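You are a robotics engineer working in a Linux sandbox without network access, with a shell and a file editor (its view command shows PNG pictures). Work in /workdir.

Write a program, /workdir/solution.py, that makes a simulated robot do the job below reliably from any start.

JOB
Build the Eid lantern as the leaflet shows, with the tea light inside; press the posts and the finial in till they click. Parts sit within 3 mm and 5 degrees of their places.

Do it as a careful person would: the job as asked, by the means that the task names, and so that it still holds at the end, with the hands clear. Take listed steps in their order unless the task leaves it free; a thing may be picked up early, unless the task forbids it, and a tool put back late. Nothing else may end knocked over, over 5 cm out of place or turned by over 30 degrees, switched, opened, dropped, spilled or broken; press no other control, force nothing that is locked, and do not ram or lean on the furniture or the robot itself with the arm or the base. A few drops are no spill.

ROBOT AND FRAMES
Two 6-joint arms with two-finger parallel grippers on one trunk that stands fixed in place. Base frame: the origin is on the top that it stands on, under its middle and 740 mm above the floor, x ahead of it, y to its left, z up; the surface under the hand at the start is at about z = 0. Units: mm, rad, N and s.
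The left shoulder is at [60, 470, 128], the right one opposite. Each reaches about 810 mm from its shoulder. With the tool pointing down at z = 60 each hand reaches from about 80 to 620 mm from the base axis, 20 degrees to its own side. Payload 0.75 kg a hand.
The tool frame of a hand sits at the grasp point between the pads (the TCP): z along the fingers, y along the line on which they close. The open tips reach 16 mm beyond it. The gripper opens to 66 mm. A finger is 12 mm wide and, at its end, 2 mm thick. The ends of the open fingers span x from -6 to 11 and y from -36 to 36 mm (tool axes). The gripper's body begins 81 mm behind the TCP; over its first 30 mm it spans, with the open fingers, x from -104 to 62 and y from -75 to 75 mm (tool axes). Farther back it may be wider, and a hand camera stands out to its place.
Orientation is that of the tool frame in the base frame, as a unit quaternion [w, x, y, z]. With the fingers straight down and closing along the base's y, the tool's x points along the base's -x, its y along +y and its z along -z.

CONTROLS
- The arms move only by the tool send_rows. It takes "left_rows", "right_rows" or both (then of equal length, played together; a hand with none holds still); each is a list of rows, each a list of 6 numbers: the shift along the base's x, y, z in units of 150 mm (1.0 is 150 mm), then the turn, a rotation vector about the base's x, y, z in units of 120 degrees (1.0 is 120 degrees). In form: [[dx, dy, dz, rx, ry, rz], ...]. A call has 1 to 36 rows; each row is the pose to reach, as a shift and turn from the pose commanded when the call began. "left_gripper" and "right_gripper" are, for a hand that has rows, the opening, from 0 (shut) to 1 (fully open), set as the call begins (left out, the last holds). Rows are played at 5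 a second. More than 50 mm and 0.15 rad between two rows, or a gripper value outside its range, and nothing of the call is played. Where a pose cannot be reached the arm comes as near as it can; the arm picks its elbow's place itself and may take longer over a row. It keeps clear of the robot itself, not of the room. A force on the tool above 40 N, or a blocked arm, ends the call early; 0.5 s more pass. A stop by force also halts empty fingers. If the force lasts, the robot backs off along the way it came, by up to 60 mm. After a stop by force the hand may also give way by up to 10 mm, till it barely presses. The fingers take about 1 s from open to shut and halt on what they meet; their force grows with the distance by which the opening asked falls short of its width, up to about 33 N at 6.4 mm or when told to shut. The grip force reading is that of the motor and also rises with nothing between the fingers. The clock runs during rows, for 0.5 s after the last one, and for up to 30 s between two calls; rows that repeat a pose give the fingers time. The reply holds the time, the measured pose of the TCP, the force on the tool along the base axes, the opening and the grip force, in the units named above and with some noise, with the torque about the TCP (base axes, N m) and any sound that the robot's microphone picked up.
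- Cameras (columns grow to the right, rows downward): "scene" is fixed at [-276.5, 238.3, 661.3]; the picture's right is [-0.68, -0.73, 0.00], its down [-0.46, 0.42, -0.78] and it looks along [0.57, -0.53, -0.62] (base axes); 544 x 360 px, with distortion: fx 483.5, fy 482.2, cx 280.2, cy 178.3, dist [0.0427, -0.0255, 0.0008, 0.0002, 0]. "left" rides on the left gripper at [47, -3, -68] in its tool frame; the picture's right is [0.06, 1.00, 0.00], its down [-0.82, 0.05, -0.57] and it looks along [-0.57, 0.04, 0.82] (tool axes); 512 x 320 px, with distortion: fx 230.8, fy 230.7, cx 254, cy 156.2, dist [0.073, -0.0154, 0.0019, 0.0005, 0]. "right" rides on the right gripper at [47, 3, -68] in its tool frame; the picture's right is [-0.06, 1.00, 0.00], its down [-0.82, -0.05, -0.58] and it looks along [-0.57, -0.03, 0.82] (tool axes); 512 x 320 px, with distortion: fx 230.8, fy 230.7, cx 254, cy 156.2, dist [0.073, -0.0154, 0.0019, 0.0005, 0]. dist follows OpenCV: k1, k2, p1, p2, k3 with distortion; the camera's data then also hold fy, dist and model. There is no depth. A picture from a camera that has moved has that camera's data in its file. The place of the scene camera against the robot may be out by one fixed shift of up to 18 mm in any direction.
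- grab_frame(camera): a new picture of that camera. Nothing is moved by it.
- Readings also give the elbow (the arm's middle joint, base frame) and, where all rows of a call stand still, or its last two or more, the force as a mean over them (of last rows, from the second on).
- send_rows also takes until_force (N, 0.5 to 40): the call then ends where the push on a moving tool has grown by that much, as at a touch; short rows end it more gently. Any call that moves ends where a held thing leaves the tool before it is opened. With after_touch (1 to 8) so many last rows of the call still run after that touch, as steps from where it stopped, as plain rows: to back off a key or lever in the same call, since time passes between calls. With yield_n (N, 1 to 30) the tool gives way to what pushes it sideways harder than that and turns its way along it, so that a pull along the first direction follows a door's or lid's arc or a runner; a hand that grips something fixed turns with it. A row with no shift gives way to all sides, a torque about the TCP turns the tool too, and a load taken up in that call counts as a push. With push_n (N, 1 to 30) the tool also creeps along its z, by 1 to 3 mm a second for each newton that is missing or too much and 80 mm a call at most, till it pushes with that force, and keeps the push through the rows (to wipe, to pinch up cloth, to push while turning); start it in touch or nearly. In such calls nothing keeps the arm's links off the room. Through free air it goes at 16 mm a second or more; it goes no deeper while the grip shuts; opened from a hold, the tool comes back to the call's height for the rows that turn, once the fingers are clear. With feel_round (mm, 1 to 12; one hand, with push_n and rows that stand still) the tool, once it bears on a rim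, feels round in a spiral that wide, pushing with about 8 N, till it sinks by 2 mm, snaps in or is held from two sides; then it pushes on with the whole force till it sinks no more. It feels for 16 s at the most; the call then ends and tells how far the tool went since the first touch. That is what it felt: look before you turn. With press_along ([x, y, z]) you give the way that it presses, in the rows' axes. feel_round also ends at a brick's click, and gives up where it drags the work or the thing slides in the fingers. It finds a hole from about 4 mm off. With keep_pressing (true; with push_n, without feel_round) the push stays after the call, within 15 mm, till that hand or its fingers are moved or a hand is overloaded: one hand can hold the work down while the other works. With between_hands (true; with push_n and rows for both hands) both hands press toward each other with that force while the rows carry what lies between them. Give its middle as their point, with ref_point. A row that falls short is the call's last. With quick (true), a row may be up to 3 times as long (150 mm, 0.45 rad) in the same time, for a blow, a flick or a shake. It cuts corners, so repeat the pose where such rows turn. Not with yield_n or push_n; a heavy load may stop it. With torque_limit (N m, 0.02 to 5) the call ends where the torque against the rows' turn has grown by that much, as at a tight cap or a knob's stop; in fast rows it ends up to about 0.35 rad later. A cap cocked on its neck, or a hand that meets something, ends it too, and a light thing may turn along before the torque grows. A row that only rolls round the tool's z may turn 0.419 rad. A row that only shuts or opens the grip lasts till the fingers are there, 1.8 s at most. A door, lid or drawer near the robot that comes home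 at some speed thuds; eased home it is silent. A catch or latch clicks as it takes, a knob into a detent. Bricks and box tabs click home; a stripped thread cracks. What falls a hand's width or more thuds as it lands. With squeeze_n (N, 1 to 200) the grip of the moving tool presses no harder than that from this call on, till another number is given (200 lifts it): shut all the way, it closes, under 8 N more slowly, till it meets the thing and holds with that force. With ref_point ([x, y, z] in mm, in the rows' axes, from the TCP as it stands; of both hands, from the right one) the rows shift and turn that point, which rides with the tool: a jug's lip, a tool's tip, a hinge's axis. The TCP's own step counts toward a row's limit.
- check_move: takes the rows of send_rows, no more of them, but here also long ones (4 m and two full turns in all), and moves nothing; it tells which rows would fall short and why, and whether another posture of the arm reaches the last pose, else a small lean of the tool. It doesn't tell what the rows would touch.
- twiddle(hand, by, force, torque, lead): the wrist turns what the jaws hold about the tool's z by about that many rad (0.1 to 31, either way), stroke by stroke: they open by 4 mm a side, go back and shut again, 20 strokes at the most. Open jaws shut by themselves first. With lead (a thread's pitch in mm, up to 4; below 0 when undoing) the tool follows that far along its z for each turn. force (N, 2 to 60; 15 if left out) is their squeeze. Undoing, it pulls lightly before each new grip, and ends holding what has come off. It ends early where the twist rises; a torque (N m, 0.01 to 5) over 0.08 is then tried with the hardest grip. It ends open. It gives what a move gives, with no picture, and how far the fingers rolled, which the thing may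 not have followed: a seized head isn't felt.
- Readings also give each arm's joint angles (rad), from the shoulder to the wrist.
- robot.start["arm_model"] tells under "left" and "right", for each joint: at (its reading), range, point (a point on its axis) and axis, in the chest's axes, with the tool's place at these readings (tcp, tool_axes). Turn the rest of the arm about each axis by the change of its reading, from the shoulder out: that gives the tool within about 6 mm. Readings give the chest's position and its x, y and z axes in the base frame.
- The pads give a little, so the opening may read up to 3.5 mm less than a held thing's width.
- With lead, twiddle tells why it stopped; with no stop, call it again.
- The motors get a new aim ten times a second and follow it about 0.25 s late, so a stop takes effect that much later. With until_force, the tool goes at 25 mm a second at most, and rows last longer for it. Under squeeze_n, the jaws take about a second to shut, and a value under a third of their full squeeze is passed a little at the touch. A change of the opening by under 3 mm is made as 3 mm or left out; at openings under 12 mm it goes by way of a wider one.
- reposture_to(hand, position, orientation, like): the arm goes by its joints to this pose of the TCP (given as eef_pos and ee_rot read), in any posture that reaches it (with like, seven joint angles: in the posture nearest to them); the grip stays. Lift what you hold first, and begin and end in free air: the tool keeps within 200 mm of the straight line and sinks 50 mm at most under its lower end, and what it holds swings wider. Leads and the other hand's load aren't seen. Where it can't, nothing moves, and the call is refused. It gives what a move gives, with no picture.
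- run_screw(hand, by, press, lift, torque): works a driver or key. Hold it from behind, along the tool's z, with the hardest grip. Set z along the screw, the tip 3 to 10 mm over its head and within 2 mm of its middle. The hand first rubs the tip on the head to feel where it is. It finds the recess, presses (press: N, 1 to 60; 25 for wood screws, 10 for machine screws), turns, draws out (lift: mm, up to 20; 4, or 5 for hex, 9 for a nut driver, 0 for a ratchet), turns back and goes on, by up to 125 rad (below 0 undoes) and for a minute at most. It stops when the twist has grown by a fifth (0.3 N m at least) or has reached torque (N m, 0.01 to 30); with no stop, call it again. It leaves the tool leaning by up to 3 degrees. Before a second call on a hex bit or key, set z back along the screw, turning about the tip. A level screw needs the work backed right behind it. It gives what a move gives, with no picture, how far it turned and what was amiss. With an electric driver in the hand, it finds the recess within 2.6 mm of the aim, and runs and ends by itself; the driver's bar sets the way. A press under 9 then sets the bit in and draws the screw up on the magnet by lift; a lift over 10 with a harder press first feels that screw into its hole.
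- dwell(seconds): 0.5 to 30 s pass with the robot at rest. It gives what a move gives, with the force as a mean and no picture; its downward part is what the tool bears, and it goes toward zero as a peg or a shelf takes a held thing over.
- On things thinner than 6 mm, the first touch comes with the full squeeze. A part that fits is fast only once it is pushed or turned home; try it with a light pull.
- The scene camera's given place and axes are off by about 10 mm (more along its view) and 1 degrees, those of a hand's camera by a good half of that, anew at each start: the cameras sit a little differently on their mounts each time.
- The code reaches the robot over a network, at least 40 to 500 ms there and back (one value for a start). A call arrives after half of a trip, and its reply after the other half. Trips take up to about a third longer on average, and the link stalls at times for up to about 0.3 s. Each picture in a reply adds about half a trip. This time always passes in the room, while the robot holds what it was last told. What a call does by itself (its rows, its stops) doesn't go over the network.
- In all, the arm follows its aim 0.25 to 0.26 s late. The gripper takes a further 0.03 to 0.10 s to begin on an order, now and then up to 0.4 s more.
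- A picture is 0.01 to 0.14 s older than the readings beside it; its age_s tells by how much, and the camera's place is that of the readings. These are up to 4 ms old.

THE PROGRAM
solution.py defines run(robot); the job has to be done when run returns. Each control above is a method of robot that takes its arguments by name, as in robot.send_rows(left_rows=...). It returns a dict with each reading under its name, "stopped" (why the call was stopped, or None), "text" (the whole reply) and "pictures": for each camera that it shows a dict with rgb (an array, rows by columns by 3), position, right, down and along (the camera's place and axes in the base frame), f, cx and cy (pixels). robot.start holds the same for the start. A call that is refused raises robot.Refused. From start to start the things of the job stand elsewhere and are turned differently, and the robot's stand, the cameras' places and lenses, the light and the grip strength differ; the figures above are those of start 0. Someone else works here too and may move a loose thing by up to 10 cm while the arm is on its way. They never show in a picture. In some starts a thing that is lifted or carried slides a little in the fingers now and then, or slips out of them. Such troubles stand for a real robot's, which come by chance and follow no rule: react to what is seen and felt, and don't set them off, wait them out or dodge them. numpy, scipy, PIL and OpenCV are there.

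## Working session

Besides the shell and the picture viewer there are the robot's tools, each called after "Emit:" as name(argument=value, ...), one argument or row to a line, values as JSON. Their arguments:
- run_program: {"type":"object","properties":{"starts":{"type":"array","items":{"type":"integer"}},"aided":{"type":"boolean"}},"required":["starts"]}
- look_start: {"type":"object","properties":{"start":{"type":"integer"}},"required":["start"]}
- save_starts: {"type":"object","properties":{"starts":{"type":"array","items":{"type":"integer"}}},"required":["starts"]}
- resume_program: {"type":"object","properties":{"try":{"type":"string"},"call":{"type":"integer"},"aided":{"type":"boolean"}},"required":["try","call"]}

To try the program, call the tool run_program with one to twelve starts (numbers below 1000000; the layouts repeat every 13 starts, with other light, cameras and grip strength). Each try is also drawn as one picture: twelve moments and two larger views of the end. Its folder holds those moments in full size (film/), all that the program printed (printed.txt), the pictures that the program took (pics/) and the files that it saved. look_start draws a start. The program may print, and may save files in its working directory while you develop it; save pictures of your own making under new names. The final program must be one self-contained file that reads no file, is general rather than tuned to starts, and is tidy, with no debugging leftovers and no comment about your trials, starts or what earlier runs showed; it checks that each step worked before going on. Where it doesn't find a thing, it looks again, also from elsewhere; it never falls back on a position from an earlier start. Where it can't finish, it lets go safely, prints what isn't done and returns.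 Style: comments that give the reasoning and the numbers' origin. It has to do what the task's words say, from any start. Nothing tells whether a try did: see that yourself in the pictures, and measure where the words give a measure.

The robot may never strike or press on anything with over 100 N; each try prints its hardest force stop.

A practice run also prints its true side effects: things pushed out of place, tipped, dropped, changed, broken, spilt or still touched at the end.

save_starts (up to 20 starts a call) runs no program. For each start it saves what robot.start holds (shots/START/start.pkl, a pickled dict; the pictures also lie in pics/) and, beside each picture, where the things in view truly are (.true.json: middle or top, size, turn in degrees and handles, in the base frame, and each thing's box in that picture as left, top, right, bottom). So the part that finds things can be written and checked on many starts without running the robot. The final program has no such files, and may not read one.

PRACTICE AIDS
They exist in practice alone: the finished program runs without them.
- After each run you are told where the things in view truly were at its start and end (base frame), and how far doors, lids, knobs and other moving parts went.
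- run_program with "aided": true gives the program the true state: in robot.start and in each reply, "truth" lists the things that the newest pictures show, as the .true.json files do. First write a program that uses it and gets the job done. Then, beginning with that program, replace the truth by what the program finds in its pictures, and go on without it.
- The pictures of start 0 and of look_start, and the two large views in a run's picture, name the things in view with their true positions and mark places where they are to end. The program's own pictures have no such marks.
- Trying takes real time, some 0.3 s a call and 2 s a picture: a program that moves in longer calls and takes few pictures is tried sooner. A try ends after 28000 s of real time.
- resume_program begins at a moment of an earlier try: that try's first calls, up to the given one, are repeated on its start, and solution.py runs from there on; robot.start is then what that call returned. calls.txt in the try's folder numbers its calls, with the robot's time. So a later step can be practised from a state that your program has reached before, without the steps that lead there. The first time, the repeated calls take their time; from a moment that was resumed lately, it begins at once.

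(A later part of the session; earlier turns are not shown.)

```bash
cd /workdir && cat src/a_head.py src/b_vision.py
```

```text
"""Builds the Eid lantern with the right arm, in the leaflet's order: four posts into the base, the tea light,
the purple panels, the green ones, the roof, and the finial with its crescent parallel to the green panels.

The arm's readings are out by millimetres and degrees, and the parts have about a millimetre of play. So the
hand's camera leads: edge models of the parts are fitted to its pictures, and one filter learns from them
where the things are, how the held part sits in the fingers, and what the arm's errors are. The base stays
where it stands, and the left arm only gets out of the way.
"""
import contextlib
import itertools

import cv2
import numpy as np
from scipy.spatial import ConvexHull
from scipy.spatial.transform import Rotation


# ---------------------------------------------------------------- rigid motions (4 x 4, mm and rad)

X, Y, Z = np.eye(3)
DEG = np.pi / 180
QUARTERS = np.arange(4) * 90 * DEG
HALVES = QUARTERS[::2]
ALL_ROUND = np.arange(24) * 15 * DEG


def pose(R=None, p=(0, 0, 0)):
    T = np.eye(4)
    if R is not None:
        T[:3, :3] = R
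    T[:3, 3] = p
    return T


def shift(x=0.0, y=0.0, z=0.0):
    return pose(p=(x, y, z))


def turn(rotvec):
    return pose(cv2.Rodrigues(np.array(rotvec, float))[0])


def flat(x, y, yaw, z=0.0):
    """An upright pose."""
    return shift(x, y, z) @ turn(Z * yaw)


def nudge(v):
    """The pose for six numbers: a shift and a rotation vector."""
    return pose(turn(v[3:6])[:3, :3], v[:3])


def six(T):
    return np.r_[T[:3, 3], Rotation.from_matrix(T[:3, :3]).as_rotvec()]


def inv(T):
    return pose(T[:3, :3].T, -T[:3, :3].T @ T[:3, 3])


def apply(T, points):
    return np.asarray(points, float) @ T[:3, :3].T + T[:3, 3]


def unit(v):
    return v / np.maximum(np.linalg.norm(v, axis=-1, keepdims=True), 1e-12)


def wrap(angle, period=2 * np.pi):
    return (angle + period / 2) % period - period / 2


def yaw_of(T):
    return np.arctan2(T[1, 0] - T[0, 1], T[0, 0] + T[1, 1])


def tilt_of(T):
    return np.arccos(np.clip(T[2, 2], -1, 1))


def gap(A, B):
    """The shift and the rotation vector, in the outer frame's axes, that take pose A to pose B."""
    return np.r_[B[:3, 3] - A[:3, 3], Rotation.from_matrix(B[:3, :3] @ A[:3, :3].T).as_rotvec()]


def moved(T, v):
    """The reverse of gap()."""
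    return pose(turn(v[3:])[:3, :3] @ T[:3, :3], T[:3, 3] + v[:3])


# ---------------------------------------------------------------- pictures and colours

# Colours as (log R/G, log B/G) in a picture balanced on the table top, with how far they stray
# between light and shade. Hue survives shading far better than brightness does.
TABLE_HUE = np.array([0.10, -0.215])
COLOURS = {
    "table": (TABLE_HUE, (0.06, 0.06)),
    "gold": ((0.25, -0.85), (0.13, 0.27)),
    "green": ((-0.52, -0.20), (0.20, 0.16)),
    "purple": ((0.42, 0.70), (0.20, 0.28)),
    "felt": ((-0.07, 0.13), (0.07, 0.11)),
    "wood": ((0.25, -0.33), (0.10, 0.15)),
    "white": ((0.01, -0.04), (0.045, 0.075)),
    "card": ((0.06, -0.13), (0.10, 0.14)),
    "black": ((0.01, -0.02), (0.15, 0.2)),
    "any": ((0.0, 0.0), (1e3, 1e3)),
}
COLOUR_NAMES = list(COLOURS)
ANY, BLACK, CARD = (COLOUR_NAMES.index(n) for n in ("any", "black", "card"))
HUE_MEAN = np.array([COLOURS[n][0] for n in COLOUR_NAMES])
HUE_SPREAD = np.array([COLOURS[n][1] for n in COLOUR_NAMES])


def hue(rgb):
    """Log colour ratios; the offset of 4 grey levels keeps the grain of dark pixels from ruling."""
    logs = np.log(rgb + 4.0)
    return np.stack([logs[..., 0] - logs[..., 1], logs[..., 2] - logs[..., 1]], -1)


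def likeness(rgb, colour):
    """0 to 1: how well pixels fit a colour (an index, or an array of them that broadcasts)."""
    like = np.exp(-0.5 * (((hue(rgb) - HUE_MEAN[colour]) / HUE_SPREAD[colour]) ** 2).sum(-1))
    dark, light = np.clip((95 - rgb.max(-1)) / 35, 0, 1), np.clip((rgb.max(-1) - 40) / 30, 0, 1)
    return like * np.where(colour == BLACK, dark, np.where(colour == CARD, light, 1))


def table_gains(pictures):
    """Channel gains that give the table top, the commonest bright warm hue, its standard colour."""
    pixels = np.vstack([cv2.blur(rgb, (5, 5))[:110:3, ::3].reshape(-1, 3) for rgb in pictures]).astype(float)
    hues = hue(pixels)
    near = (pixels[:, 1] > 80) & (np.abs(hues - TABLE_HUE) < (0.17, 0.15)).all(1)
    if near.sum() < 200:
        return np.ones(3)
    centre = np.median(hues[near], 0)
    for _ in range(6):
        inner = near & (np.abs(hues - centre) < 0.06).all(1)
        if inner.sum() > 50:
            centre = hues[inner].mean(0)
    red, blue = np.exp(TABLE_HUE - centre)
    return np.array([red, 1, blue]) * np.clip(150 / np.median(pixels[near, 1]), 0.7, 1.4)


class Picture:
    """One picture with its lens. `read` is the camera's pose as the robot gives it."""

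    def __init__(self, data, gains=1.0):
        self.rgb = (data["rgb"] * gains).astype(np.float32)
        self.size = np.array(self.rgb.shape[1::-1])
        self.focal = np.array([data["f"], data.get("fy", data["f"])])
        self.centre = np.array([data["cx"], data["cy"]])
        self.dist = np.array(data.get("dist", np.zeros(5)), float)
        axes = np.array([data["right"], data["down"], data["along"]]).T
        self.read = pose(Rotation.from_matrix(axes).as_matrix(), data["position"])
        self._maps = {}

    def project(self, points):
        """Camera-frame points to pixels. Far outside the view the lens polynomial is held still."""
        xy = points[..., :2] / np.maximum(points[..., 2:], 1.0)
        x, y = xy[..., 0], xy[..., 1]
        r2 = np.minimum(x * x + y * y, 2.5)
        k1, k2, p1, p2, k3 = self.dist
        radial = 1 + r2 * (k1 + r2 * (k2 + r2 * k3))
        xs, ys = np.clip(x, -2, 2), np.clip(y, -2, 2)
        bent = np.stack([x * radial + 2 * p1 * xs * ys + p2 * (r2 + 2 * xs * xs),
                         y * radial + p1 * (r2 + 2 * ys * ys) + 2 * p2 * xs * ys], -1)
        return bent * self.focal + self.centre

    def rays(self, pixels):
        """Pixels to camera-frame directions with z = 1."""
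        K = np.array([[self.focal[0], 0, self.centre[0]], [0, self.focal[1], self.centre[1]], [0, 0, 1]])
        xy = cv2.undistortPoints(np.array(pixels, float).reshape(-1, 1, 2), K, self.dist)[:, 0]
        return np.c_[xy, np.ones(len(xy))]

    def inside(self, pixels, margin=0):
        return ((pixels >= margin) & (pixels <= self.size - 1 - margin)).all(-1)

    def sample(self, pixels, image=None):
        image = self.rgb if image is None else image
        grid = pixels.reshape(pixels.shape[0], -1, 2).astype(np.float32)
        out = cv2.remap(image, grid, None, cv2.INTER_LINEAR, borderMode=cv2.BORDER_REPLICATE)
        return out.reshape(pixels.shape[:-1] + image.shape[2:])

    def map(self, colour):
        """The likeness of every pixel to a named colour."""
        if colour not in self._maps:
            smooth = cv2.GaussianBlur(self.rgb, (0, 0), 0.8)
            # Grey has the hue of white, but is darker than the table (150) even where white is shaded.
            bright = np.clip((smooth[..., 1] - 80) / 50, 0, 1) if colour == "white" else 1
            self._maps[colour] = (bright * likeness(smooth, COLOUR_NAMES.index(colour))).astype(np.float32)
        return self._maps[colour]


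# ---------------------------------------------------------------- shapes: edges to look for, solids that hide

class Shape:
    """A rigid thing. Each edge has two sides, each a face's (normal, way across the face, colour).

    `rest` is how it lies on a level top, and it looks the same when turned there by `repeats`. By colours
    alone that can be mistaken for any of `mixups`. Its edges are looked at every `step` px, and it counts
    as seen where `least_share` of them are."""

    def __init__(self, least_share=0.5, step=3.0):
        self.least_share, self.step = least_share, step
        self.edges, self.solids, self.corners, self.patches = [], [], np.zeros((0, 3)), []
        self.rest, self.repeats, self.mixups = np.eye(4), 2 * np.pi, []
        self._table = self._cloud = None

    def solid(self, points):
        """A convex block that hides what lies behind it."""
        points = np.array(points, float)
        self.solids.append((np.unique(ConvexHull(points).equations.round(4), axis=0), points))
        self.corners = np.vstack([self.corners, points])
        return self

    def mesh(self, faces, creases=False):
        """Edges from (corners, colour) faces, anticlockwise from outside. An edge between two faces of one
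        colour counts only as an outline, unless it is sharp and `creases` says that shading shows it."""
        sides = {}
        for corners, colour in faces:
            corners = np.array(corners, float)
            normal = unit(np.cross(corners - corners[0], np.roll(corners, -1, 0) - corners[0]).sum(0))
            for a, b in zip(corners, np.roll(corners, -1, 0)):
                key = tuple(sorted([tuple(a.round(3)), tuple(b.round(3))]))
                way = unit(np.cross(normal, b - a))
                sides.setdefault(key, []).append((normal, way * ((corners - a) @ way).max(), colour))
        for (a, b), both in sides.items():
            if len(both) == 2 and a != b:
                shaded = creases and both[0][0] @ both[1][0] < 0.85
                self.edges.append((a, b, both[0], both[1], shaded or both[0][2] != both[1][2]))
        return self

    def stack(self, rings, colours, hides=True, creases=False):
        """A body through rings of corners, from the bottom up. `colours` names the bottom, each band
        and the top; a bottom or top named None is left open, so that its rim is not looked for."""
        rings = [np.array(r, float) for r in rings]
        faces = [(rings[0][::-1], colours[0]), (rings[-1], colours[-1])]
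        for low, high, colour in zip(rings, rings[1:], colours[1:]):
            n = len(low)
            faces += [([low[i], low[(i + 1) % n], high[(i + 1) % n], high[i]], colour) for i in range(n)]
            if hides and abs(high - low)[:, 2].max() > 0:
                self.solid(np.vstack([low, high]))
        return self.mesh([f for f in faces if f[1]], creases)

    def line(self, a, b, normal, way, colour, other="any"):
        """A border on a flat face: `colour` lies on the side that `way` points to."""
        normal, way = np.array(normal, float), 10 * unit(np.array(way, float))
        self.edges.append((a, b, (normal, way, colour), (normal, -way, other), True))
        return self

    def patch(self, colour, points, weight=1.0):
        """Level points that show this colour from above as it rests; with a weight below 0, that do not."""
        self.patches.append((colour, np.array(points, float), weight))
        return self

    def lying(self, repeats, rest=None, mixups=()):
        self.repeats, self.rest, self.mixups = repeats, self.rest if rest is None else rest, list(mixups)
        return self

    def table(self):
        if self._table is None:
            t = {"a": [e[0] for e in self.edges], "b": [e[1] for e in self.edges],
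                 "normal": [(e[2][0], e[3][0]) for e in self.edges],
                 "way": [(e[2][1], e[3][1]) for e in self.edges],
                 "colour": [[COLOUR_NAMES.index(side[2]) for side in e[2:4]] for e in self.edges],
                 "crease": [e[4] for e in self.edges]}
            self._table = {k: np.array(v) for k, v in t.items()}
        return self._table

    def cloud(self):
        """Points some 7 mm apart on all edges and level tops, which stand for the shape as an obstacle."""
        if self._cloud is None:
            points = [border(e[:2], 7) for e in self.edges]
            for planes, corners in self.solids:
                (x0, y0, _), (x1, y1, z) = corners.min(0), corners.max(0)
                top = np.array([(x, y, z) for x in np.arange(x0, x1, 7) for y in np.arange(y0, y1, 7)])
                points.append(top[(top @ planes[:, :3].T + planes[:, 3]).max(1) < 0.1])
            points = np.vstack(points)
            self._cloud = points[np.unique(np.round(points / 4), axis=0, return_index=True)[1]]
        return self._cloud

    def distance(self, points):
        """How near points (own frame) come to the solids; too little near corners, never too much."""
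        return min((points @ planes[:, :3].T + planes[:, 3]).max(1).min(initial=99) for planes, _ in self.solids)

    def hides(self, eye, points, margin):
        """Which points (own frame) lie behind this shape, grown by `margin` mm, as seen from `eye`."""
        hidden = np.zeros(len(points), bool)
        ray = points - eye
        for planes, _ in self.solids:
            height = planes[:, :3] @ eye + planes[:, 3] - margin
            rate = ray @ planes[:, :3].T
            t = -height / np.where(np.abs(rate) < 1e-9, 1e-9, rate)
            enter = np.where(rate < 0, t, 0).max(1)
            hidden |= enter < np.where(rate >= 0, t, 1).min(1).clip(max=1)
        return hidden


def square(half, z, half_y=None, at=(0, 0)):
    half_y = half if half_y is None else half_y
    return [(at[0] + sx * half, at[1] + sy * half_y, z) for sx, sy in ((-1, -1), (1, -1), (1, 1), (-1, 1))]


def circle(radius, z, n=24):
    angles = np.arange(n) * 2 * np.pi / n
    radius *= 1 + (1 - np.cos(np.pi / n)) / 2  # corners outside by as much as the flats are inside
    return np.c_[radius * np.cos(angles), radius * np.sin(angles), np.full(n, float(z))]


def border(corners, step=9.0):
    """Points along the sides of a polygon."""
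    corners = np.array(corners, float)
    return np.vstack([np.linspace(a, b, int(np.linalg.norm(b - a) / step) + 1, endpoint=False)
                      for a, b in zip(corners, np.roll(corners, -1, 0))])


class Marks:
    """Points on the edges of one shape that show in one picture."""

    def __init__(self, picture, shape, T, others):
        t = shape.table()
        eye = inv(T)[:3, 3]
        sight = unit(eye - (t["a"] + t["b"]) / 2)
        facing = np.einsum("ejk,ek->ej", t["normal"], sight)
        shows = facing > 0
        both = shows.all(1)
        edge = np.flatnonzero(shows.any(1) & (~both | t["crease"]))
        ends = picture.project(apply(T, np.stack([t["a"][edge], t["b"][edge]])))
        count = np.clip(np.linalg.norm(ends[1] - ends[0], axis=1) / shape.step + 0.5, 1, 70).astype(int)
        # Only a card's corners tell where it is within its own plane, so each of them counts six times.
        corner = (t["colour"][edge] == CARD).all(1)
        along = [[0.5] * 6 if c else (np.arange(n) + 0.5) / n for n, c in zip(count, corner)]
        edge, along = np.repeat(edge, [len(a) for a in along]), np.concatenate(along or [[]])[:, None]
        side = np.where(both, 0, shows[:, 1])[edge]
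        points = t["a"][edge] * (1 - along) + t["b"][edge] * along
        seen = apply(T, points)
        pixel = picture.project(seen)
        tangent = unit(picture.project(apply(T, points + 0.1 * unit(t["b"] - t["a"])[edge])) - pixel)
        normal = tangent[:, ::-1] * (1, -1)
        widths = [((picture.project(apply(T, points + 0.01 * t["way"][edge, k])) - pixel) * normal).sum(1) * 100
                  for k in (side, 1 - side)]
        normal *= np.where(widths[0] > 0, -1, 1)[:, None]
        keep = (seen[:, 2] > 15) & picture.inside(pixel, 3) & ~shape.hides(eye, points, -0.25)
        # An edge is left out within 3 px of a nearer thing, whose own outline would be taken for it.
        for other, U in others:
            if keep.any():
                to_other = inv(U)
                depth = max(np.linalg.norm(apply(U, other.corners), axis=1).min(), 40)
                nearer = seen[keep] - 4 * unit(seen[keep])
                keep[keep] = ~other.hides(to_other[:3, 3], apply(to_other, nearer), 3 * depth / picture.focal[0])
        inner, outer = t["colour"][edge, side], np.where(both[edge], t["colour"][edge, 1], ANY)
        # A side's colour is taken 2 px from the edge, but in the middle of a card's narrow rim (in half
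        # pixels). The face of a card that is seen edge-on has no colour of its own to go by.
        depth = [np.where(c == CARD, np.abs(w).round().clip(2, 4), 4) for c, w in zip((inner, outer), widths)]
        if (t["colour"] == CARD).any():
            inner, outer = (np.where((c != CARD) & (np.abs(w) < 9), ANY, c) for c, w in zip((inner, outer), widths))
            keep &= (inner != ANY) | (outer != ANY)
        self.picture, self.points, self.pixel = picture, points[keep], pixel[keep]
        self.normal, self.inner, self.outer = normal[keep], inner[keep], outer[keep]
        self.depth = [d[keep, None].astype(int) for d in depth]

    def search(self, reach):
        """Along each mark's normal, rate every half pixel as a step from its inner to its outer colour."""
        self.steps = np.arange(-reach - 2, reach + 2.01, 0.5)
        if not len(self.points):
            self.rating = self.peak = np.zeros((0, len(self.steps) - 8))
            self.steps = self.steps[4:-4]
            return self
        line = self.pixel[:, None] + self.steps[None, :, None] * self.normal[:, None]
        aside = (self.normal[:, ::-1] * (1, -1))[:, None]
        profile = sum(self.picture.sample(line + k * aside) for k in (-1, 0, 1)) / 3
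        slope = np.linalg.norm(profile[:, 3:] + profile[:, 2:-1] - profile[:, 1:-2] - profile[:, :-3], axis=2)
        slope = (slope[:, 1:] + slope[:, :-1]) / 4
        before, here, after = slope[:, 1:-3], slope[:, 2:-2], slope[:, 3:-1]
        rows, at = np.arange(len(profile))[:, None], np.arange(4, profile.shape[1] - 4)
        near, far = profile[rows, at - self.depth[0]], profile[rows, at + self.depth[1]]
        inner, outer = self.inner[:, None], self.outer[:, None]
        # One of the rims that meet in a card's corner may lie in deep shade.
        sides = np.array([likeness(near, inner), likeness(far, outer)])
        fits = np.where((inner == CARD) & (outer == CARD), sides.max(0), np.sqrt(sides.prod(0)))
        ends = np.where(inner == ANY, likeness(near, outer), likeness(far, inner))
        ends = np.where(inner == outer, 1, 1 - np.where(inner == CARD, 0.6, 0.8) * ends)
        self.steps = self.steps[4:-4]
        # 8 grey levels per pixel is well above the grain and below the faintest real edge.
        self.rating = here ** 2 / (here ** 2 + 8.0 ** 2) * fits * ends * self.picture.inside(line[:, 4:-4], 2)
        self.rating *= (here >= before) & (here > after)
        self.peak = self.steps + 0.25 * (after - before) / np.maximum(2 * here - before - after, 1e-6)
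        return self

    def offsets(self, T):
        return ((self.picture.project(apply(T, self.points)) - self.pixel) * self.normal).sum(1)

    def choose(self, T, width):
        """For each mark the best rated step near where pose T puts it: how far off it is, and its weight."""
        if not len(self.points):
            return np.zeros(0), np.zeros(0)
        miss = self.peak - self.offsets(T)[:, None]
        weight = self.rating / (1 + (miss / width) ** 2) ** 2
        best = np.arange(len(miss)), weight.argmax(1)
        return miss[best], weight[best]


class Fit:
    """Moves parameters till the edges of shapes lie on the edges in pictures.

    `scene(x)` lists (picture, shape, pose in the camera's frame, whether to fit it); things in one
    picture hide each other. `cov` says how far the parameters may lie from 0. Each item's edges are
    sought as far off as that allows, `reach` px at the most, and then ever nearer. After the fit,
    `count[i]` is the number of item i's marks, `found[i]` the share of them with a matching edge, and
    `quality[i]` a finer measure, from 0 to 1, of how strong those edges are and how well they are met.
    """

    PIXEL_SIGMA = 0.6  # generous, since the errors of neighbouring marks are not independent

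    def __init__(self, scene, cov, start=None, reach=20.0):
        self.x = np.zeros(len(cov)) if start is None else np.array(start, float)
        self.items, stiff = scene(self.x), np.linalg.inv(cov)
        deltas = np.minimum(np.diag(cov) ** 0.5 * 0.01, 1e-3)
        for last_round in range(9, -1, -1):
            self.marks = {i: Marks(pic, shape, T, [(o[1], o[2]) for j, o in enumerate(self.items)
                                                   if j != i and o[0] is pic and o[1].solids])
                          for i, (pic, shape, T, wanted) in enumerate(self.items) if wanted}
            slopes = self._slopes(scene, deltas)
            doubts = {i: np.sqrt(((s @ cov) * s).sum(1).max(initial=0)) for i, s in slopes.items()}
            reaches = {i: np.ceil(np.clip(3 * doubt, 2, reach)) for i, doubt in doubts.items()}
            for i, m in self.marks.items():
                m.search(reaches[i])
            slopes = np.vstack(list(slopes.values()))
            sigma = np.concatenate([np.full(len(m.points), max(self.PIXEL_SIGMA, 0.15 * reaches[i]))
                                    for i, m in self.marks.items()])
            for narrowing in (0.8, 0.6, 0.45, 0.35):
                chosen = [m.choose(self.items[i][2], max(narrowing * reaches[i], 0.8)) for i, m in self.marks.items()]
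                miss, weight = (np.concatenate(c) for c in zip(*chosen))
                weighted = slopes.T * weight / sigma ** 2
                self.cov = np.linalg.inv(weighted @ slopes + stiff)
                self.x = self.x + self.cov @ (weighted @ miss - stiff @ self.x)
                self.items = scene(self.x)
            if max(reaches.values()) <= 2 or not last_round:
                break
            reach = max(np.floor(0.55 * max(reaches.values())), 2)
        self.surprise = np.sqrt(self.x @ stiff @ self.x)
        self.count = {i: len(m.points) for i, m in self.marks.items()}
        self.found = {i: (m.choose(self.items[i][2], 1.5)[1] > 0.15).sum() / max(self.count[i], 1)
                      for i, m in self.marks.items()}
        self.quality = {i: m.choose(self.items[i][2], 0.7)[1].sum() / max(self.count[i], 1)
                        for i, m in self.marks.items()}

    def _slopes(self, scene, deltas):
        """For each item, how far its marks move across their edges for a unit of each parameter."""
        now = {i: m.offsets(self.items[i][2]) for i, m in self.marks.items()}
        slopes = {i: np.zeros((len(offsets), len(deltas))) for i, offsets in now.items()}
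        for k, delta in enumerate(np.diag(deltas)):
            items = scene(self.x + delta)
            for i, m in self.marks.items():
                if np.abs(items[i][2] - self.items[i][2]).max() > 1e-11:
                    slopes[i][:, k] = (m.offsets(items[i][2]) - now[i]) / deltas[k]
        return slopes
```

```bash
cd /workdir && cat src/c_shapes.py src/d_arm.py
```

```text
# ---------------------------------------------------------------- the things (mm, measured in close-up pictures)

def finger_shape(side):
    """One finger in the tool frame, with its tip's inner face on y = 0: a wedge and its wide root."""
    def points(*p):
        return np.array(p, float) * (1, side, 1)
    near, far, outer = points((9.1, -0.2, 12.9), (-0.8, -0.2, 12.9), (9.1, 1.6, 12.9))
    outer_back, far_back = points((18.6, 22.6, -35), (-18.3, 4.7, -35))
    shape = Shape().line(outer, outer_back, (1, 0, -0.3), -side * Y, "black")
    shape.line(far, far_back, (0, -side, -0.3), X, "black").line(near, far, (0, -side, -0.3), -Z, "black")
    shape.solid(points((9, 0, 12.8), (-0.7, 0, 12.8), (9, 1.5, 12.8), (-0.7, 1.5, 12.8),
                       (19.5, 5.3, -40), (19.5, 24.6, -40), (-30, 8.3, -68), (-30, 34, -68)))
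    return shape.solid(points(*[(x, y, z) for x, z in ((19.5, -40), (25, -44), (27, -54), (22, -66), (0, -66))
                                for y in (6, 27)]))


FINGERS = [(side, finger_shape(side)) for side in (1, -1)]
FINGERTIP = np.array([4.2, 0, 12.9])
# The gripper's body as the task gives it, a wider part behind it up to the wrist, and the camera.
HAND = (Shape().solid(square(83, -81, 75, (-21, 0)) + square(83, -111, 75, (-21, 0)))
        .solid(square(90, -111, 80, (-20, 0)) + square(60, -230, 60))
        .solid(square(25, -52, 25, (50, 0)) + square(25, -111, 25, (50, 0))))


def fingers_in(picture, camera_in_tool, opening, wanted=False):
    return [(picture, shape, inv(camera_in_tool) @ shift(y=side * opening / 2), wanted) for side, shape in FINGERS]


def find_mount(pictures, nominal):
    """The camera's true place on the hand, from the outline of the fully open fingers.

    A fit that begins too far off settles on each finger's long edge alone, which is 55 % of the outline. So it
    is begun from ever farther places (mm, camera axes) till both fingers are met all round."""
    def scene(x):
        return [item for p in pictures for item in fingers_in(p, nominal @ nudge(x), 66.0, True)]
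    cov = np.diag(np.square([4, 4, 9] + [0.5 * DEG] * 3))
    places = itertools.product((0, -7, 7), (0, -6, 6, -12, 12), (0, -12, 12, -24, 24))
    for place in sorted(places, key=lambda p: np.linalg.norm(np.divide(p, (4, 4, 9)))):
        fit = Fit(scene, cov, [*place, 0, 0, 0], 30)
        if np.reshape(list(fit.found.values()), (-1, len(FINGERS))).mean(0).min() > 0.75:
            return nominal @ nudge(fit.x)
    raise Trouble("the hand's camera does not show the fingers")


BASE_TOP, BOARD_TOP = 18.0, 8.0
SOCKETS = [shift(42 * sx, 42 * sy, BASE_TOP) for sx, sy in ((1, 1), (1, -1), (-1, 1), (-1, -1))]
POST_LENGTH, PEG_LENGTH = 100.0, 12.0
POST_TOP = BASE_TOP + POST_LENGTH
PANEL_WIDTH, PANEL_HEIGHT, PANEL_THICKNESS = 75.0, 97.0, 2.0
TEA_LIGHT_HEIGHT, RING_HEIGHT = 16.0, 4.0
COLLAR_TOP, EAVE_DEPTH, FINIAL_PEG = 62.0, 7.0, 9.8
RACK_DEPTH = 13.0
RACK_POSTS = [shift(x, y, 21) for y in (-40, -95) for x in (28, -28)]
RACK_PANELS = [shift(0, y, 8) for y in (12, 46, 80, 114)]


def base_shape():
    shape = Shape().stack([square(57, 0), square(57, BASE_TOP)], [None, "green", "green"])
    for socket in SOCKETS:
        mouth = apply(socket, square(7.1, 0))
        for a, b in zip(mouth, np.roll(mouth, -1, 0)):
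            shape.line(a, b, Z, np.cross(unit(b - a), Z), "green")
    top = BASE_TOP + RING_HEIGHT
    ring = [circle(23.1, BASE_TOP), circle(23.1, top), circle(19.8, top), circle(19.8, BASE_TOP)]
    shape.stack(ring, [None, "gold", "gold", "gold", None], hides=False)
    shape.patch("green", np.vstack([border(square(52, BASE_TOP)), circle(31, BASE_TOP)]))
    shape.patch("green", border(square(66, BASE_TOP / 2)), -1)
    return shape.patch("gold", circle(21.5, top), 0.7).patch("gold", circle(8, top), -0.5).lying(90 * DEG)


def post_shape():
    """16 mm square with a groove 3 wide and 4 deep in each face, on a wooden peg; the origin is at its shoulder."""
    face = np.array([(7.9, -7.9, 0), (7.9, -1.5, 0), (4, -1.5, 0), (4, 1.5, 0), (7.9, 1.5, 0)])
    outline = np.vstack([apply(turn(Z * k * np.pi / 2), face) for k in range(4)])
    shape = Shape(0.65).stack([outline, outline + POST_LENGTH * Z], ["gold"] * 3, hides=False)
    for half, at in [(4, (0, 0))] + [(3.2, (4.7 * sx, 4.7 * sy)) for sx in (1, -1) for sy in (1, -1)]:
        shape.solid(square(half, 0, at=at) + square(half, POST_LENGTH, at=at))
    shape.patch("gold", [(x, y, 25) for x in range(-30, 31, 5) for y in (-4, 0, 4)]).lying(np.pi)
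    return shape.stack([square(6, -PEG_LENGTH), square(6, 0)], ["wood", "wood", None])


def rack_shape():
    """A felt board with two wooden blocks, one for the posts and one for the panels."""
    shape = Shape().stack([square(62.5, z, 135) for z in (0, 7.7)], [None, "wood", "felt"])
    blocks = [(44.8, (0, -67.5)), (63.9, (0, 63))]
    for half, at in blocks:
        shape.stack([square(45.9, z, half, at) for z in (7.7, 21)], ["wood"] * 3)
    shape.patch("felt", np.vstack([border(square(55, 7.7, 129)), border(square(40, 7.7, 8, (0, -122)))]))
    shape.patch("felt", border(square(71, 4, 143)), -1)
    shape.patch("felt", np.vstack([border(square(36, 21, half - 9, at)) for half, at in blocks]), -1)
    return shape.patch("gold", np.vstack([apply(at, square(4, 50)) for at in RACK_POSTS]), 0.3)


def board_shape():
    """The felt board on which the small parts came, with a wooden holder."""
    shape = Shape(0.4).stack([square(75, z, 115) for z in (0, BOARD_TOP)], [None, "wood", "felt"])
    shape.stack([square(17.5, z, at=(40, -85)) for z in (BOARD_TOP, 20)], ["wood"] * 3)
    shape.patch("felt", border(square(69, BOARD_TOP, 109))).patch("felt", border(square(83, 4, 123)), -1)
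    return shape.patch("felt", border(square(10, 20, at=(40, -85))), -0.3)


def panel_shape(colour):
    """Printed on both faces (x across, z up from its foot), with white cut edges."""
    low, high = (square(PANEL_WIDTH / 2, z, PANEL_THICKNESS / 2) for z in (0, PANEL_HEIGHT))
    walls = [([low[i], low[(i + 1) % 4], high[(i + 1) % 4], high[i]], ("card" if i % 2 else colour))
             for i in range(4)]
    return Shape(0.3, 7.0).mesh(walls + [(low[::-1], "card"), (high, "card")], True).solid(low + high)


def tea_light_shape():
    top = TEA_LIGHT_HEIGHT
    shape = Shape().stack([circle(19, 0), circle(19, top)], ["white"] * 3, creases=True)
    flame = [circle(r, z, 12) for r, z in ((2.5, top), (4.4, 22), (4.2, 27), (0.7, 35.7))]
    shape.stack(flame, [None, "gold", "gold", "gold", None])
    shape.patch("white", np.vstack([circle(11, top), circle(15, top)])).patch("white", circle(29, top / 2), -1)
    return shape.patch("gold", circle(1.5, 25, 4), 0.3).lying(0)


def roof_shape():
    """A green pyramid with a gold collar round the finial's hole. Its gold eave fits over the posts
    like a lid, with 1.5 mm of play."""
    shape = Shape().stack([square(57, 0), square(57, 11), square(53.1, 11), square(15.5, 42.5)],
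                          [None, "gold", "gold", "green", None], creases=True)
    collar = [circle(14.1, 42.5), circle(14.1, COLLAR_TOP), circle(4.2, COLLAR_TOP), circle(4.2, 52)]
    shape.stack(collar, ["green", "gold", "gold", "any", None], hides=False, creases=True)
    shape.solid(np.vstack(collar[:2]))
    shape.patch("gold", circle(9, COLLAR_TOP)).patch("gold", border(square(55, 11)), 0.5)
    return shape.patch("green", border(square(46, 17))).patch("green", border(square(64, 11)), -1).lying(90 * DEG)


def finial_shape():
    """A round-tipped peg under a barrel, and on it a crescent in the x-z plane; the origin is at its shoulder."""
    profile = ((1.5, -9.8), (3.2, -8.4), (4, -6), (4, 0), (9, 0), (9, 13.5), (3, 16.5))
    shape = Shape(0.45).stack([circle(r, z, 20) for r, z in profile], ["gold"] * 7 + [None])
    outer = [(11.7 * np.sin(a), 28 - 11.7 * np.cos(a)) for a in np.linspace(-126, 126, 17) * DEG]
    inner = [(9 * np.sin(a), 32.8 - 9 * np.cos(a)) for a in np.linspace(-103, 103, 17) * DEG]
    # Each ring is one cut across the crescent, from horn to horn.
    cuts = [[(xo, -1.5, zo), (xo, 1.5, zo), (xi, 1.5, zi), (xi, -1.5, zi)] for (xo, zo), (xi, zi) in zip(outer, inner)]
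    shape.stack(cuts, ["gold"] * 18)
    # It lies with its crescent level, toward +x and 2 degrees down.
    shape.patch("gold", [(x, y, 13) for x in (2, 7, 12) for y in (-5, 0, 5)] + [(19, y, 10) for y in (-4, 0, 4)])
    shape.patch("gold", [(x, y, 10) for x in (-5, 24, 29) for y in ((0,) if x < 0 else (-9.5, 9.5))], 0.3)
    shape.patch("gold", border(square(32, 8, 18, (12, 0))), -1.5)
    level = pose(np.array([Y, Z, X]).T, (0, 0, 9.4))
    # After a fall the crescent may also stand on its rim, 6 degrees up.
    rest, on_rim = level @ turn(X * 2 * DEG), level @ turn(X * -6 * DEG) @ turn(Z * 90 * DEG)
    about_face = flat(22, 0, np.pi)
    return shape.lying(2 * np.pi, rest, [about_face @ rest, on_rim, about_face @ on_rim])


BASE, POST, RACK, TEA_LIGHT = base_shape(), post_shape(), rack_shape(), tea_light_shape()
BOARD, ROOF, FINIAL = board_shape(), roof_shape(), finial_shape()
PANELS = {colour: panel_shape(colour) for colour in ("purple", "green")}


# ---------------------------------------------------------------- the arm

class Trouble(Exception):
    """A step did not work; the text says what was seen or felt."""


class Lost(Exception):
    """A part has left the fingers, or is not seen where it was put."""


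    """A thing is not found from any view, so there is no use in trying on."""


def about_z(angle):
    c, s = np.cos(angle), np.sin(angle)
    return np.array([[c, -s, 0], [s, c, 0], [0, 0, 1]])


def about_y(angle):
    c, s = np.cos(angle), np.sin(angle)
    return np.array([[c, 0, s], [0, 1, 0], [-s, 0, c]])


def aimed(heading, lean=0.0, roll=0.0):
    """Fingers down, the camera looking toward `heading`; `lean` swings the tips that way, `roll` sideways."""
    return pose(about_z(heading)) @ turn(X * roll) @ pose(about_y(np.pi - lean))


def eased(rows):
    """Shares of a way for about that many full-speed rows, starting and ending gently."""
    n = int(np.ceil(rows))
    weights = np.ones(max(n, 1)) if n < 3 else np.r_[0.3, 0.7, np.ones(n - 2), 0.7, 0.3]
    return np.cumsum(weights) / weights.sum()


class Arm:
    """One arm: waist, shoulder, elbow, forearm roll, wrist pitch and wrist roll, all 0 when it points up.

    Poses handed in and out are true ones: the readings corrected by `errors`, which the pictures teach.
    """

    # A joint comes to rest off its aim by droop and by friction against the way it came, each with a
    # part that grows with the joint's load. These are first guesses (rad); every free move refines them.
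    LAG = np.array([[0, -6, 0, 0], [3, 3, 13, -13], [0, 0, 9, -7], [-1, -2, 0, 0], [2, -3, 0, 0], [0, -4, 0, 0]]) * 1e-3
    LAG_SPREAD = np.array([3, 3, 5, 4]) * 1e-3
    LAG_SCATTER = 2.5e-3
    # N m per rad, from pressing on the table.
    STIFFNESS = np.array([43, 265, 227, 78, 37, 10.4])
    # Joint zero errors (6), sag of joints 2 to 5 under their load (4), the hand's seat (6).
    ERROR_SPREAD = np.r_[0.2 * DEG, [1.5 * DEG] * 2, [3 * DEG] * 3, [0.6 * DEG] * 4, 1.5, 1.5, 2.5, [0.3 * DEG] * 3]

    def __init__(self, robot, side):
        self.robot, self.side = robot, side
        model = robot.start["arm_model"][side]
        _, shoulder, _, elbow, _, wrist, _ = np.array(model["point"])
        self.shoulder = shoulder + robot.start["chest position"]
        self.upper, self.fore = np.linalg.norm(elbow - shoulder), np.linalg.norm(wrist - elbow)
        self.hand = np.linalg.norm(model["tcp"] - wrist)
        outward = unit((wrist - shoulder) * (1, 1, 0))
        self.crook = np.arctan2((elbow - shoulder) @ outward, (elbow - shoulder)[2]) - model["at"][1]
        # Kept 0.08 rad off the stops, and off the straight elbow, where the arm loses its way out.
        self.limits = np.delete(model["range"], 2, 0) + (0.08, -0.08)
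        self.limits[2, 0] = 0.5
        self.errors = np.zeros(len(self.ERROR_SPREAD))
        self.lag, self.lag_cov = self.LAG.copy(), np.tile(np.diag(self.LAG_SPREAD ** 2), (6, 1, 1))
        self.way = np.zeros(6)
        self._take(robot.start)
        self.aim = self.q.copy()
        self.gains, self.mount, self._mounts = 1.0, None, []
        self.clicks, self.stopped, self.holding, self.adrift = 0, None, 0, True

    # ---- kinematics

    def frames(self, q):
        """The read pose of the tool, the joints' axes and a point on each."""
        waist = about_z(q[0])
        elbow = self.shoulder + waist @ about_y(q[1] + self.crook)[:, 2] * self.upper
        forearm = waist @ about_y(q[1] + q[2])
        wrist = elbow + forearm[:, 2] * self.fore
        rolled = forearm @ about_z(q[3])
        R = rolled @ about_y(q[4]) @ about_z(q[5])
        axes = np.array([Z, waist[:, 1], waist[:, 1], forearm[:, 2], rolled[:, 1], R[:, 2]])
        points = np.array([self.shoulder, self.shoulder, elbow, wrist, wrist, wrist])
        return pose(R, wrist + R[:, 2] * self.hand), axes, points

    def load(self, q):
        """The weight's torque on each joint, as the lever of the hand's middle over 300 mm."""
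        T, axes, points = self.frames(q)
        arms = T[:3, 3] - 100 * T[:3, 2] - points
        return (axes[:, 1] * arms[:, 0] - axes[:, 0] * arms[:, 1]) / 300 * (0, 1, 1, 1, 1, 0)

    def inverse(self, T):
        """The joints for a read pose, with the wrist bent the way that it is; None if out of reach."""
        x, y, z = T[:3, 3] - T[:3, 2] * self.hand - self.shoulder
        span, a, b = np.linalg.norm((x, y, z)), self.upper, self.fore
        if not abs(a - b) < span < a + b:
            return None
        waist, slant = np.arctan2(y, x), np.arctan2(np.hypot(x, y), z)
        shoulder = slant - np.arccos((a * a + span * span - b * b) / (2 * a * span)) - self.crook
        forearm = slant + np.arccos((b * b + span * span - a * a) / (2 * b * span))
        W = (about_z(waist) @ about_y(forearm)).T @ T[:3, :3]
        s = np.copysign(1, self.posture[5])
        return np.array([waist, shoulder, forearm - shoulder, np.arctan2(s * W[1, 2], s * W[0, 2]),
                         s * tilt_of(W), np.arctan2(s * W[2, 1], -s * W[2, 0])])

    def tool(self, q=None, errors=None):
        """The true pose of the tool."""
        q, errors = self.q if q is None else q, self.errors if errors is None else errors
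        return self.frames(q + errors[:6] + np.r_[0, errors[6:10], 0] * self.load(q))[0] @ nudge(errors[10:])

    def joints_for(self, T, near=None):
        """The readings at which the tool is truly at T; None if the arm can't get there."""
        q = self.q if near is None else near
        for _ in range(4):
            q = self.inverse(T @ inv(self.tool(q)) @ self.frames(q)[0])
            if q is None:
                return None
        # With the wrist nearly straight, its two rolling joints would have to swing wildly.
        return q if ((q > self.limits[:, 0]) & (q < self.limits[:, 1])).all() and abs(q[4]) > 0.3 else None

    # ---- moving

    def _take(self, reply):
        w, x, y, z = reply[self.side + "_ee_rot"]
        self.read = pose(Rotation.from_quat([x, y, z, w]).as_matrix(), reply[self.side + "_eef_pos"])
        self.posture = [float(angle) for angle in reply[self.side + "_joint angles"]]
        self.q = self.inverse(self.read)
        self.opening = reply[self.side + "_opening"]
        self.force = np.array(reply.get(self.side + "_mean force", reply[self.side + "_ft_force"]))

    def wake(self):
        """Rows count from the commanded pose, which is unknown at the start and after a stop. One small
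        absolute move, in free air, makes it known. Where that is refused, the lag learns the offset."""
        T = shift(z=10) @ self.read
        if self.adrift and self.inverse(T) is not None:
            x, y, z, w = Rotation.from_matrix(T[:3, :3]).as_quat()
            with contextlib.suppress(self.robot.Refused):
                self._take(self.robot.reposture_to(hand=self.side, position=T[:3, 3].tolist(),
                                                   orientation=[w, x, y, z], like=self.posture))
                self.aim, self.way = self.inverse(T), np.zeros(6)
        self.adrift = False

    def send(self, aims, opening=None, **options):
        """Play joint aims as rows. Returns False if the robot ended the call early."""
        if opening is not None:
            options[self.side + "_gripper"] = float(np.clip(opening / 66, 0, 1))
            self.holding = 0
        aims = self._filled(aims)
        for first in range(0, len(aims), 36):
            begin, chunk = self.frames(self.aim)[0], aims[first:first + 36]
            rows = [(gap(begin, self.frames(aim)[0]) / np.repeat([150, 120 * DEG], 3)).tolist() for aim in chunk]
            try:
                reply = self.robot.send_rows(**{self.side + "_rows": rows}, **options)
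            except self.robot.Refused as refusal:
                raise Trouble(f"a move was refused ({refusal})")
            self._take(reply)
            heard = reply["text"].partition("heard")[2]
            self.clicks += heard.count("snap") + heard.count("click") - heard.count("pop")
            self.stopped = reply["stopped"] or ("out of reach" if "out of reach" in reply["text"] else None)
            self.aim = np.array(chunk[-1])
            if self.stopped:
                self.aim, self.way, self.adrift = self.q.copy(), np.zeros(6), True
            if self.opening < self.holding / 3:
                self.holding = 0
                raise Lost("the part has left the fingers")
            if self.stopped:
                return False
        return True

    def _filled(self, aims):
        """Put rows in between where two aims are farther apart than a row may be (50 mm, 0.15 rad)."""
        rows, last = [], self.aim
        for aim in aims:
            step = gap(self.frames(last)[0], self.frames(aim)[0])
            shares = np.linalg.norm(step[:3]) / 46, np.linalg.norm(step[3:]) / 0.14, abs(aim - last).max() / 0.2
            n = int(max(shares)) + 1
            rows += [last + (aim - last) * k / n for k in range(1, n + 1)]
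            last = aim
        return rows

    def _terms(self, q, way):
        load = self.load(q)
        return np.c_[np.ones(6), way, load, way * abs(load)]

    def lag_at(self, q, way):
        return (self.lag * self._terms(q, way)).sum(1)

    def follow(self, path, opening=None, free=True):
        """Lead the joints through `path`, each aim ahead by what that joint needs in its direction."""
        aims, last, way, run = [], self.q, self.way.copy(), np.zeros(6)
        for q in path:
            # A joint is turned round only for 1.5 mrad or more; less is lost in the scatter.
            going = (np.abs(q - last) > 1.5e-3) | ((q - last) * way > 0)
            now = np.where(going, np.sign(q - last), way)
            run = np.where(now == way, run, 0) + going * np.abs(q - last)
            way, last = now, np.where(going, q, last)
            aims.append(last - self.lag_at(last, way))
        self.way = way
        if not self.send(aims + aims[-1:], opening):
            return False
        terms = self._terms(self.q, way)
        surprise = self.q - self.aim - self.lag_at(self.q, way)
        for j in np.flatnonzero((run > 0.015) & (np.abs(surprise) < 0.02) & (free and not self.adrift)):
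            gain = self.lag_cov[j] @ terms[j] / (terms[j] @ self.lag_cov[j] @ terms[j] + self.LAG_SCATTER ** 2)
            self.lag[j] += gain * surprise[j]
            self.lag_cov[j] += 0.002 * np.diag(self.LAG_SPREAD ** 2) - np.outer(gain, terms[j] @ self.lag_cov[j])
        return True

    def arc_to(self, goal, speed=45.0, start=None):
        """The joints along a way to the joints `goal`, all turning at once, at up to `speed` mm a row."""
        start = self.q if start is None else start
        probe = [self.frames(start + (goal - start) * s)[0] for s in np.linspace(0, 1, 9)]
        steps = np.array([gap(a, b) for a, b in zip(probe, probe[1:])])
        shifts, turns = np.linalg.norm(steps[:, :3], axis=1), np.linalg.norm(steps[:, 3:], axis=1)
        return [start + (goal - start) * s for s in eased(8 * max(shifts.max() / speed, turns.max() / 0.135))]

    def line_to(self, T, speed=20.0, start=None):
        """The joints along a straight way to T; None if the arm can't keep to it."""
        path = [self.q if start is None else start]
        here = self.tool(path[0])
        step = gap(here, T)
        for s in eased(max(np.linalg.norm(step[:3]) / speed, np.linalg.norm(step[3:]) / 0.1)):
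            path.append(self.joints_for(moved(here, step * s), path[-1]))
            if path[-1] is None:
                return None
        return path[1:]

    def straight(self, T, speed=20.0, opening=None, free=True):
        path = self.line_to(T, speed)
        if path is None:
            raise Trouble(f"the hand cannot reach {T[:3, 3].round()}")
        return self.follow(path, opening, free)

    def inch(self, down, aside=(0, 0), rows=1):
        """A small step down, and as far aside as shoulder and elbow can go without turning round.

        Turns of the commanded pose arrive in lumps of about 10 mrad and a joint that turns round is
        uncertain by a millimetre, while a plain shift with loaded joints is followed to 0.4 mm."""
        command = self.frames(self.aim)[0]
        outward = about_z(self.q[0])[:, 0]
        across = np.cross(Z, outward)
        aside = np.r_[aside, 0]

        def change(step):
            return self.inverse(shift(*step) @ command) - self.aim
        sinking, reaching = change(-Z * down)[1:3], change(outward * (aside @ outward))[1:3]
        share = min([1.0] + [-0.9 * s / r for s, r in zip(sinking, reaching) if s * r < 0])
        step = -Z * down + outward * (aside @ outward) * share
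        sideways = aside @ across
        if abs(sideways) > 0.25:
            way = self.way.copy()
            way[0] = np.sign(sideways)
            slack = abs(self.q - self.aim - self.lag_at(self.q, way))[0] if way[0] != self.way[0] else 0
            radius = (command[:3, 3] - self.shoulder) @ outward
            step, self.way = step + across * (sideways + 0.8 * way[0] * slack * radius), way
        return self.send([self.aim + change(step * k / rows) for k in range(1, rows + 1)] + [self.aim + change(step)])

    def funnel(self, point, goal, step=3.0, give=2.5):
        """Sink till `point` (tool frame) is at `goal`, steering on the way; returns whether it got there.

        Free steps come out a quarter short at worst, and their force varies by 3 N. So it counts as held up
        once the force has grown by 7 N, or by 2 N with the steps short by `give` mm more."""
        missing, behind, least = goal - apply(self.tool(), point), 0, self.force[2]
        for _ in range(int(-missing[2] / (0.75 * step)) + 5):
            down = min(step, -missing[2])
            if down < 0.6:
                return True
            if not self.inch(down, 0.9 * missing[:2], 1 + int(down / 5)):
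                break
            before, missing = missing[2], goal - apply(self.tool(), point)
            behind, least = max(behind + 0.75 * down - (missing[2] - before), 0), min(least, self.force[2])
            if self.force[2] - least > (2 if behind > give else 7):
                break
        return False

    def push(self, point, newtons):
        """Press straight down through `point` (tool frame). A shift of the command would also push
        sideways, so each joint is aimed past its reading by just the torque that the force needs."""
        _, axes, points = self.frames(self.q)
        torque = np.cross(axes, apply(self.read, point) - points) @ (-Z * newtons) / 1000
        self.way = np.where(np.abs(torque) > 0.05 * newtons, np.sign(torque), 0)
        aim = self.q - self.lag_at(self.q, self.way) + torque / self.STIFFNESS
        return self.send([(self.aim + aim) / 2, aim, aim, aim])

    def relax(self, ramp=2):
        """Take the force off without moving: each aim goes to the middle of its joint's slack."""
        self.way = np.zeros(6)
        aim = self.q - self.lag_at(self.q, self.way)
        return self.send(list(np.linspace(self.aim, aim, ramp + 1)[1:]) + [aim])

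    def grip(self, opening):
        """The fingers take a second from open to shut, and may begin half a second late."""
        self.send([self.aim] * (3 + int(5 * abs(opening - self.opening) / 66)), opening)
        self.holding = 0 if opening else self.opening

    # ---- seeing

    def look(self):
        """A picture from this hand, with the joints at which it was taken."""
        picture = Picture(self.robot.grab_frame(camera=self.side)["pictures"][self.side], self.gains)
        # The camera's pose is given with more digits than the tool's, so it tells the joints better.
        self._mounts.append(six(inv(self.read) @ picture.read))
        self.nominal_mount = nudge(np.mean(self._mounts, 0))
        self.q = picture.q = self.inverse(picture.read @ inv(self.nominal_mount))
        picture.opening = self.opening
        return picture

    def camera(self, picture, errors=None):
        return self.tool(picture.q, errors) @ self.mount
```

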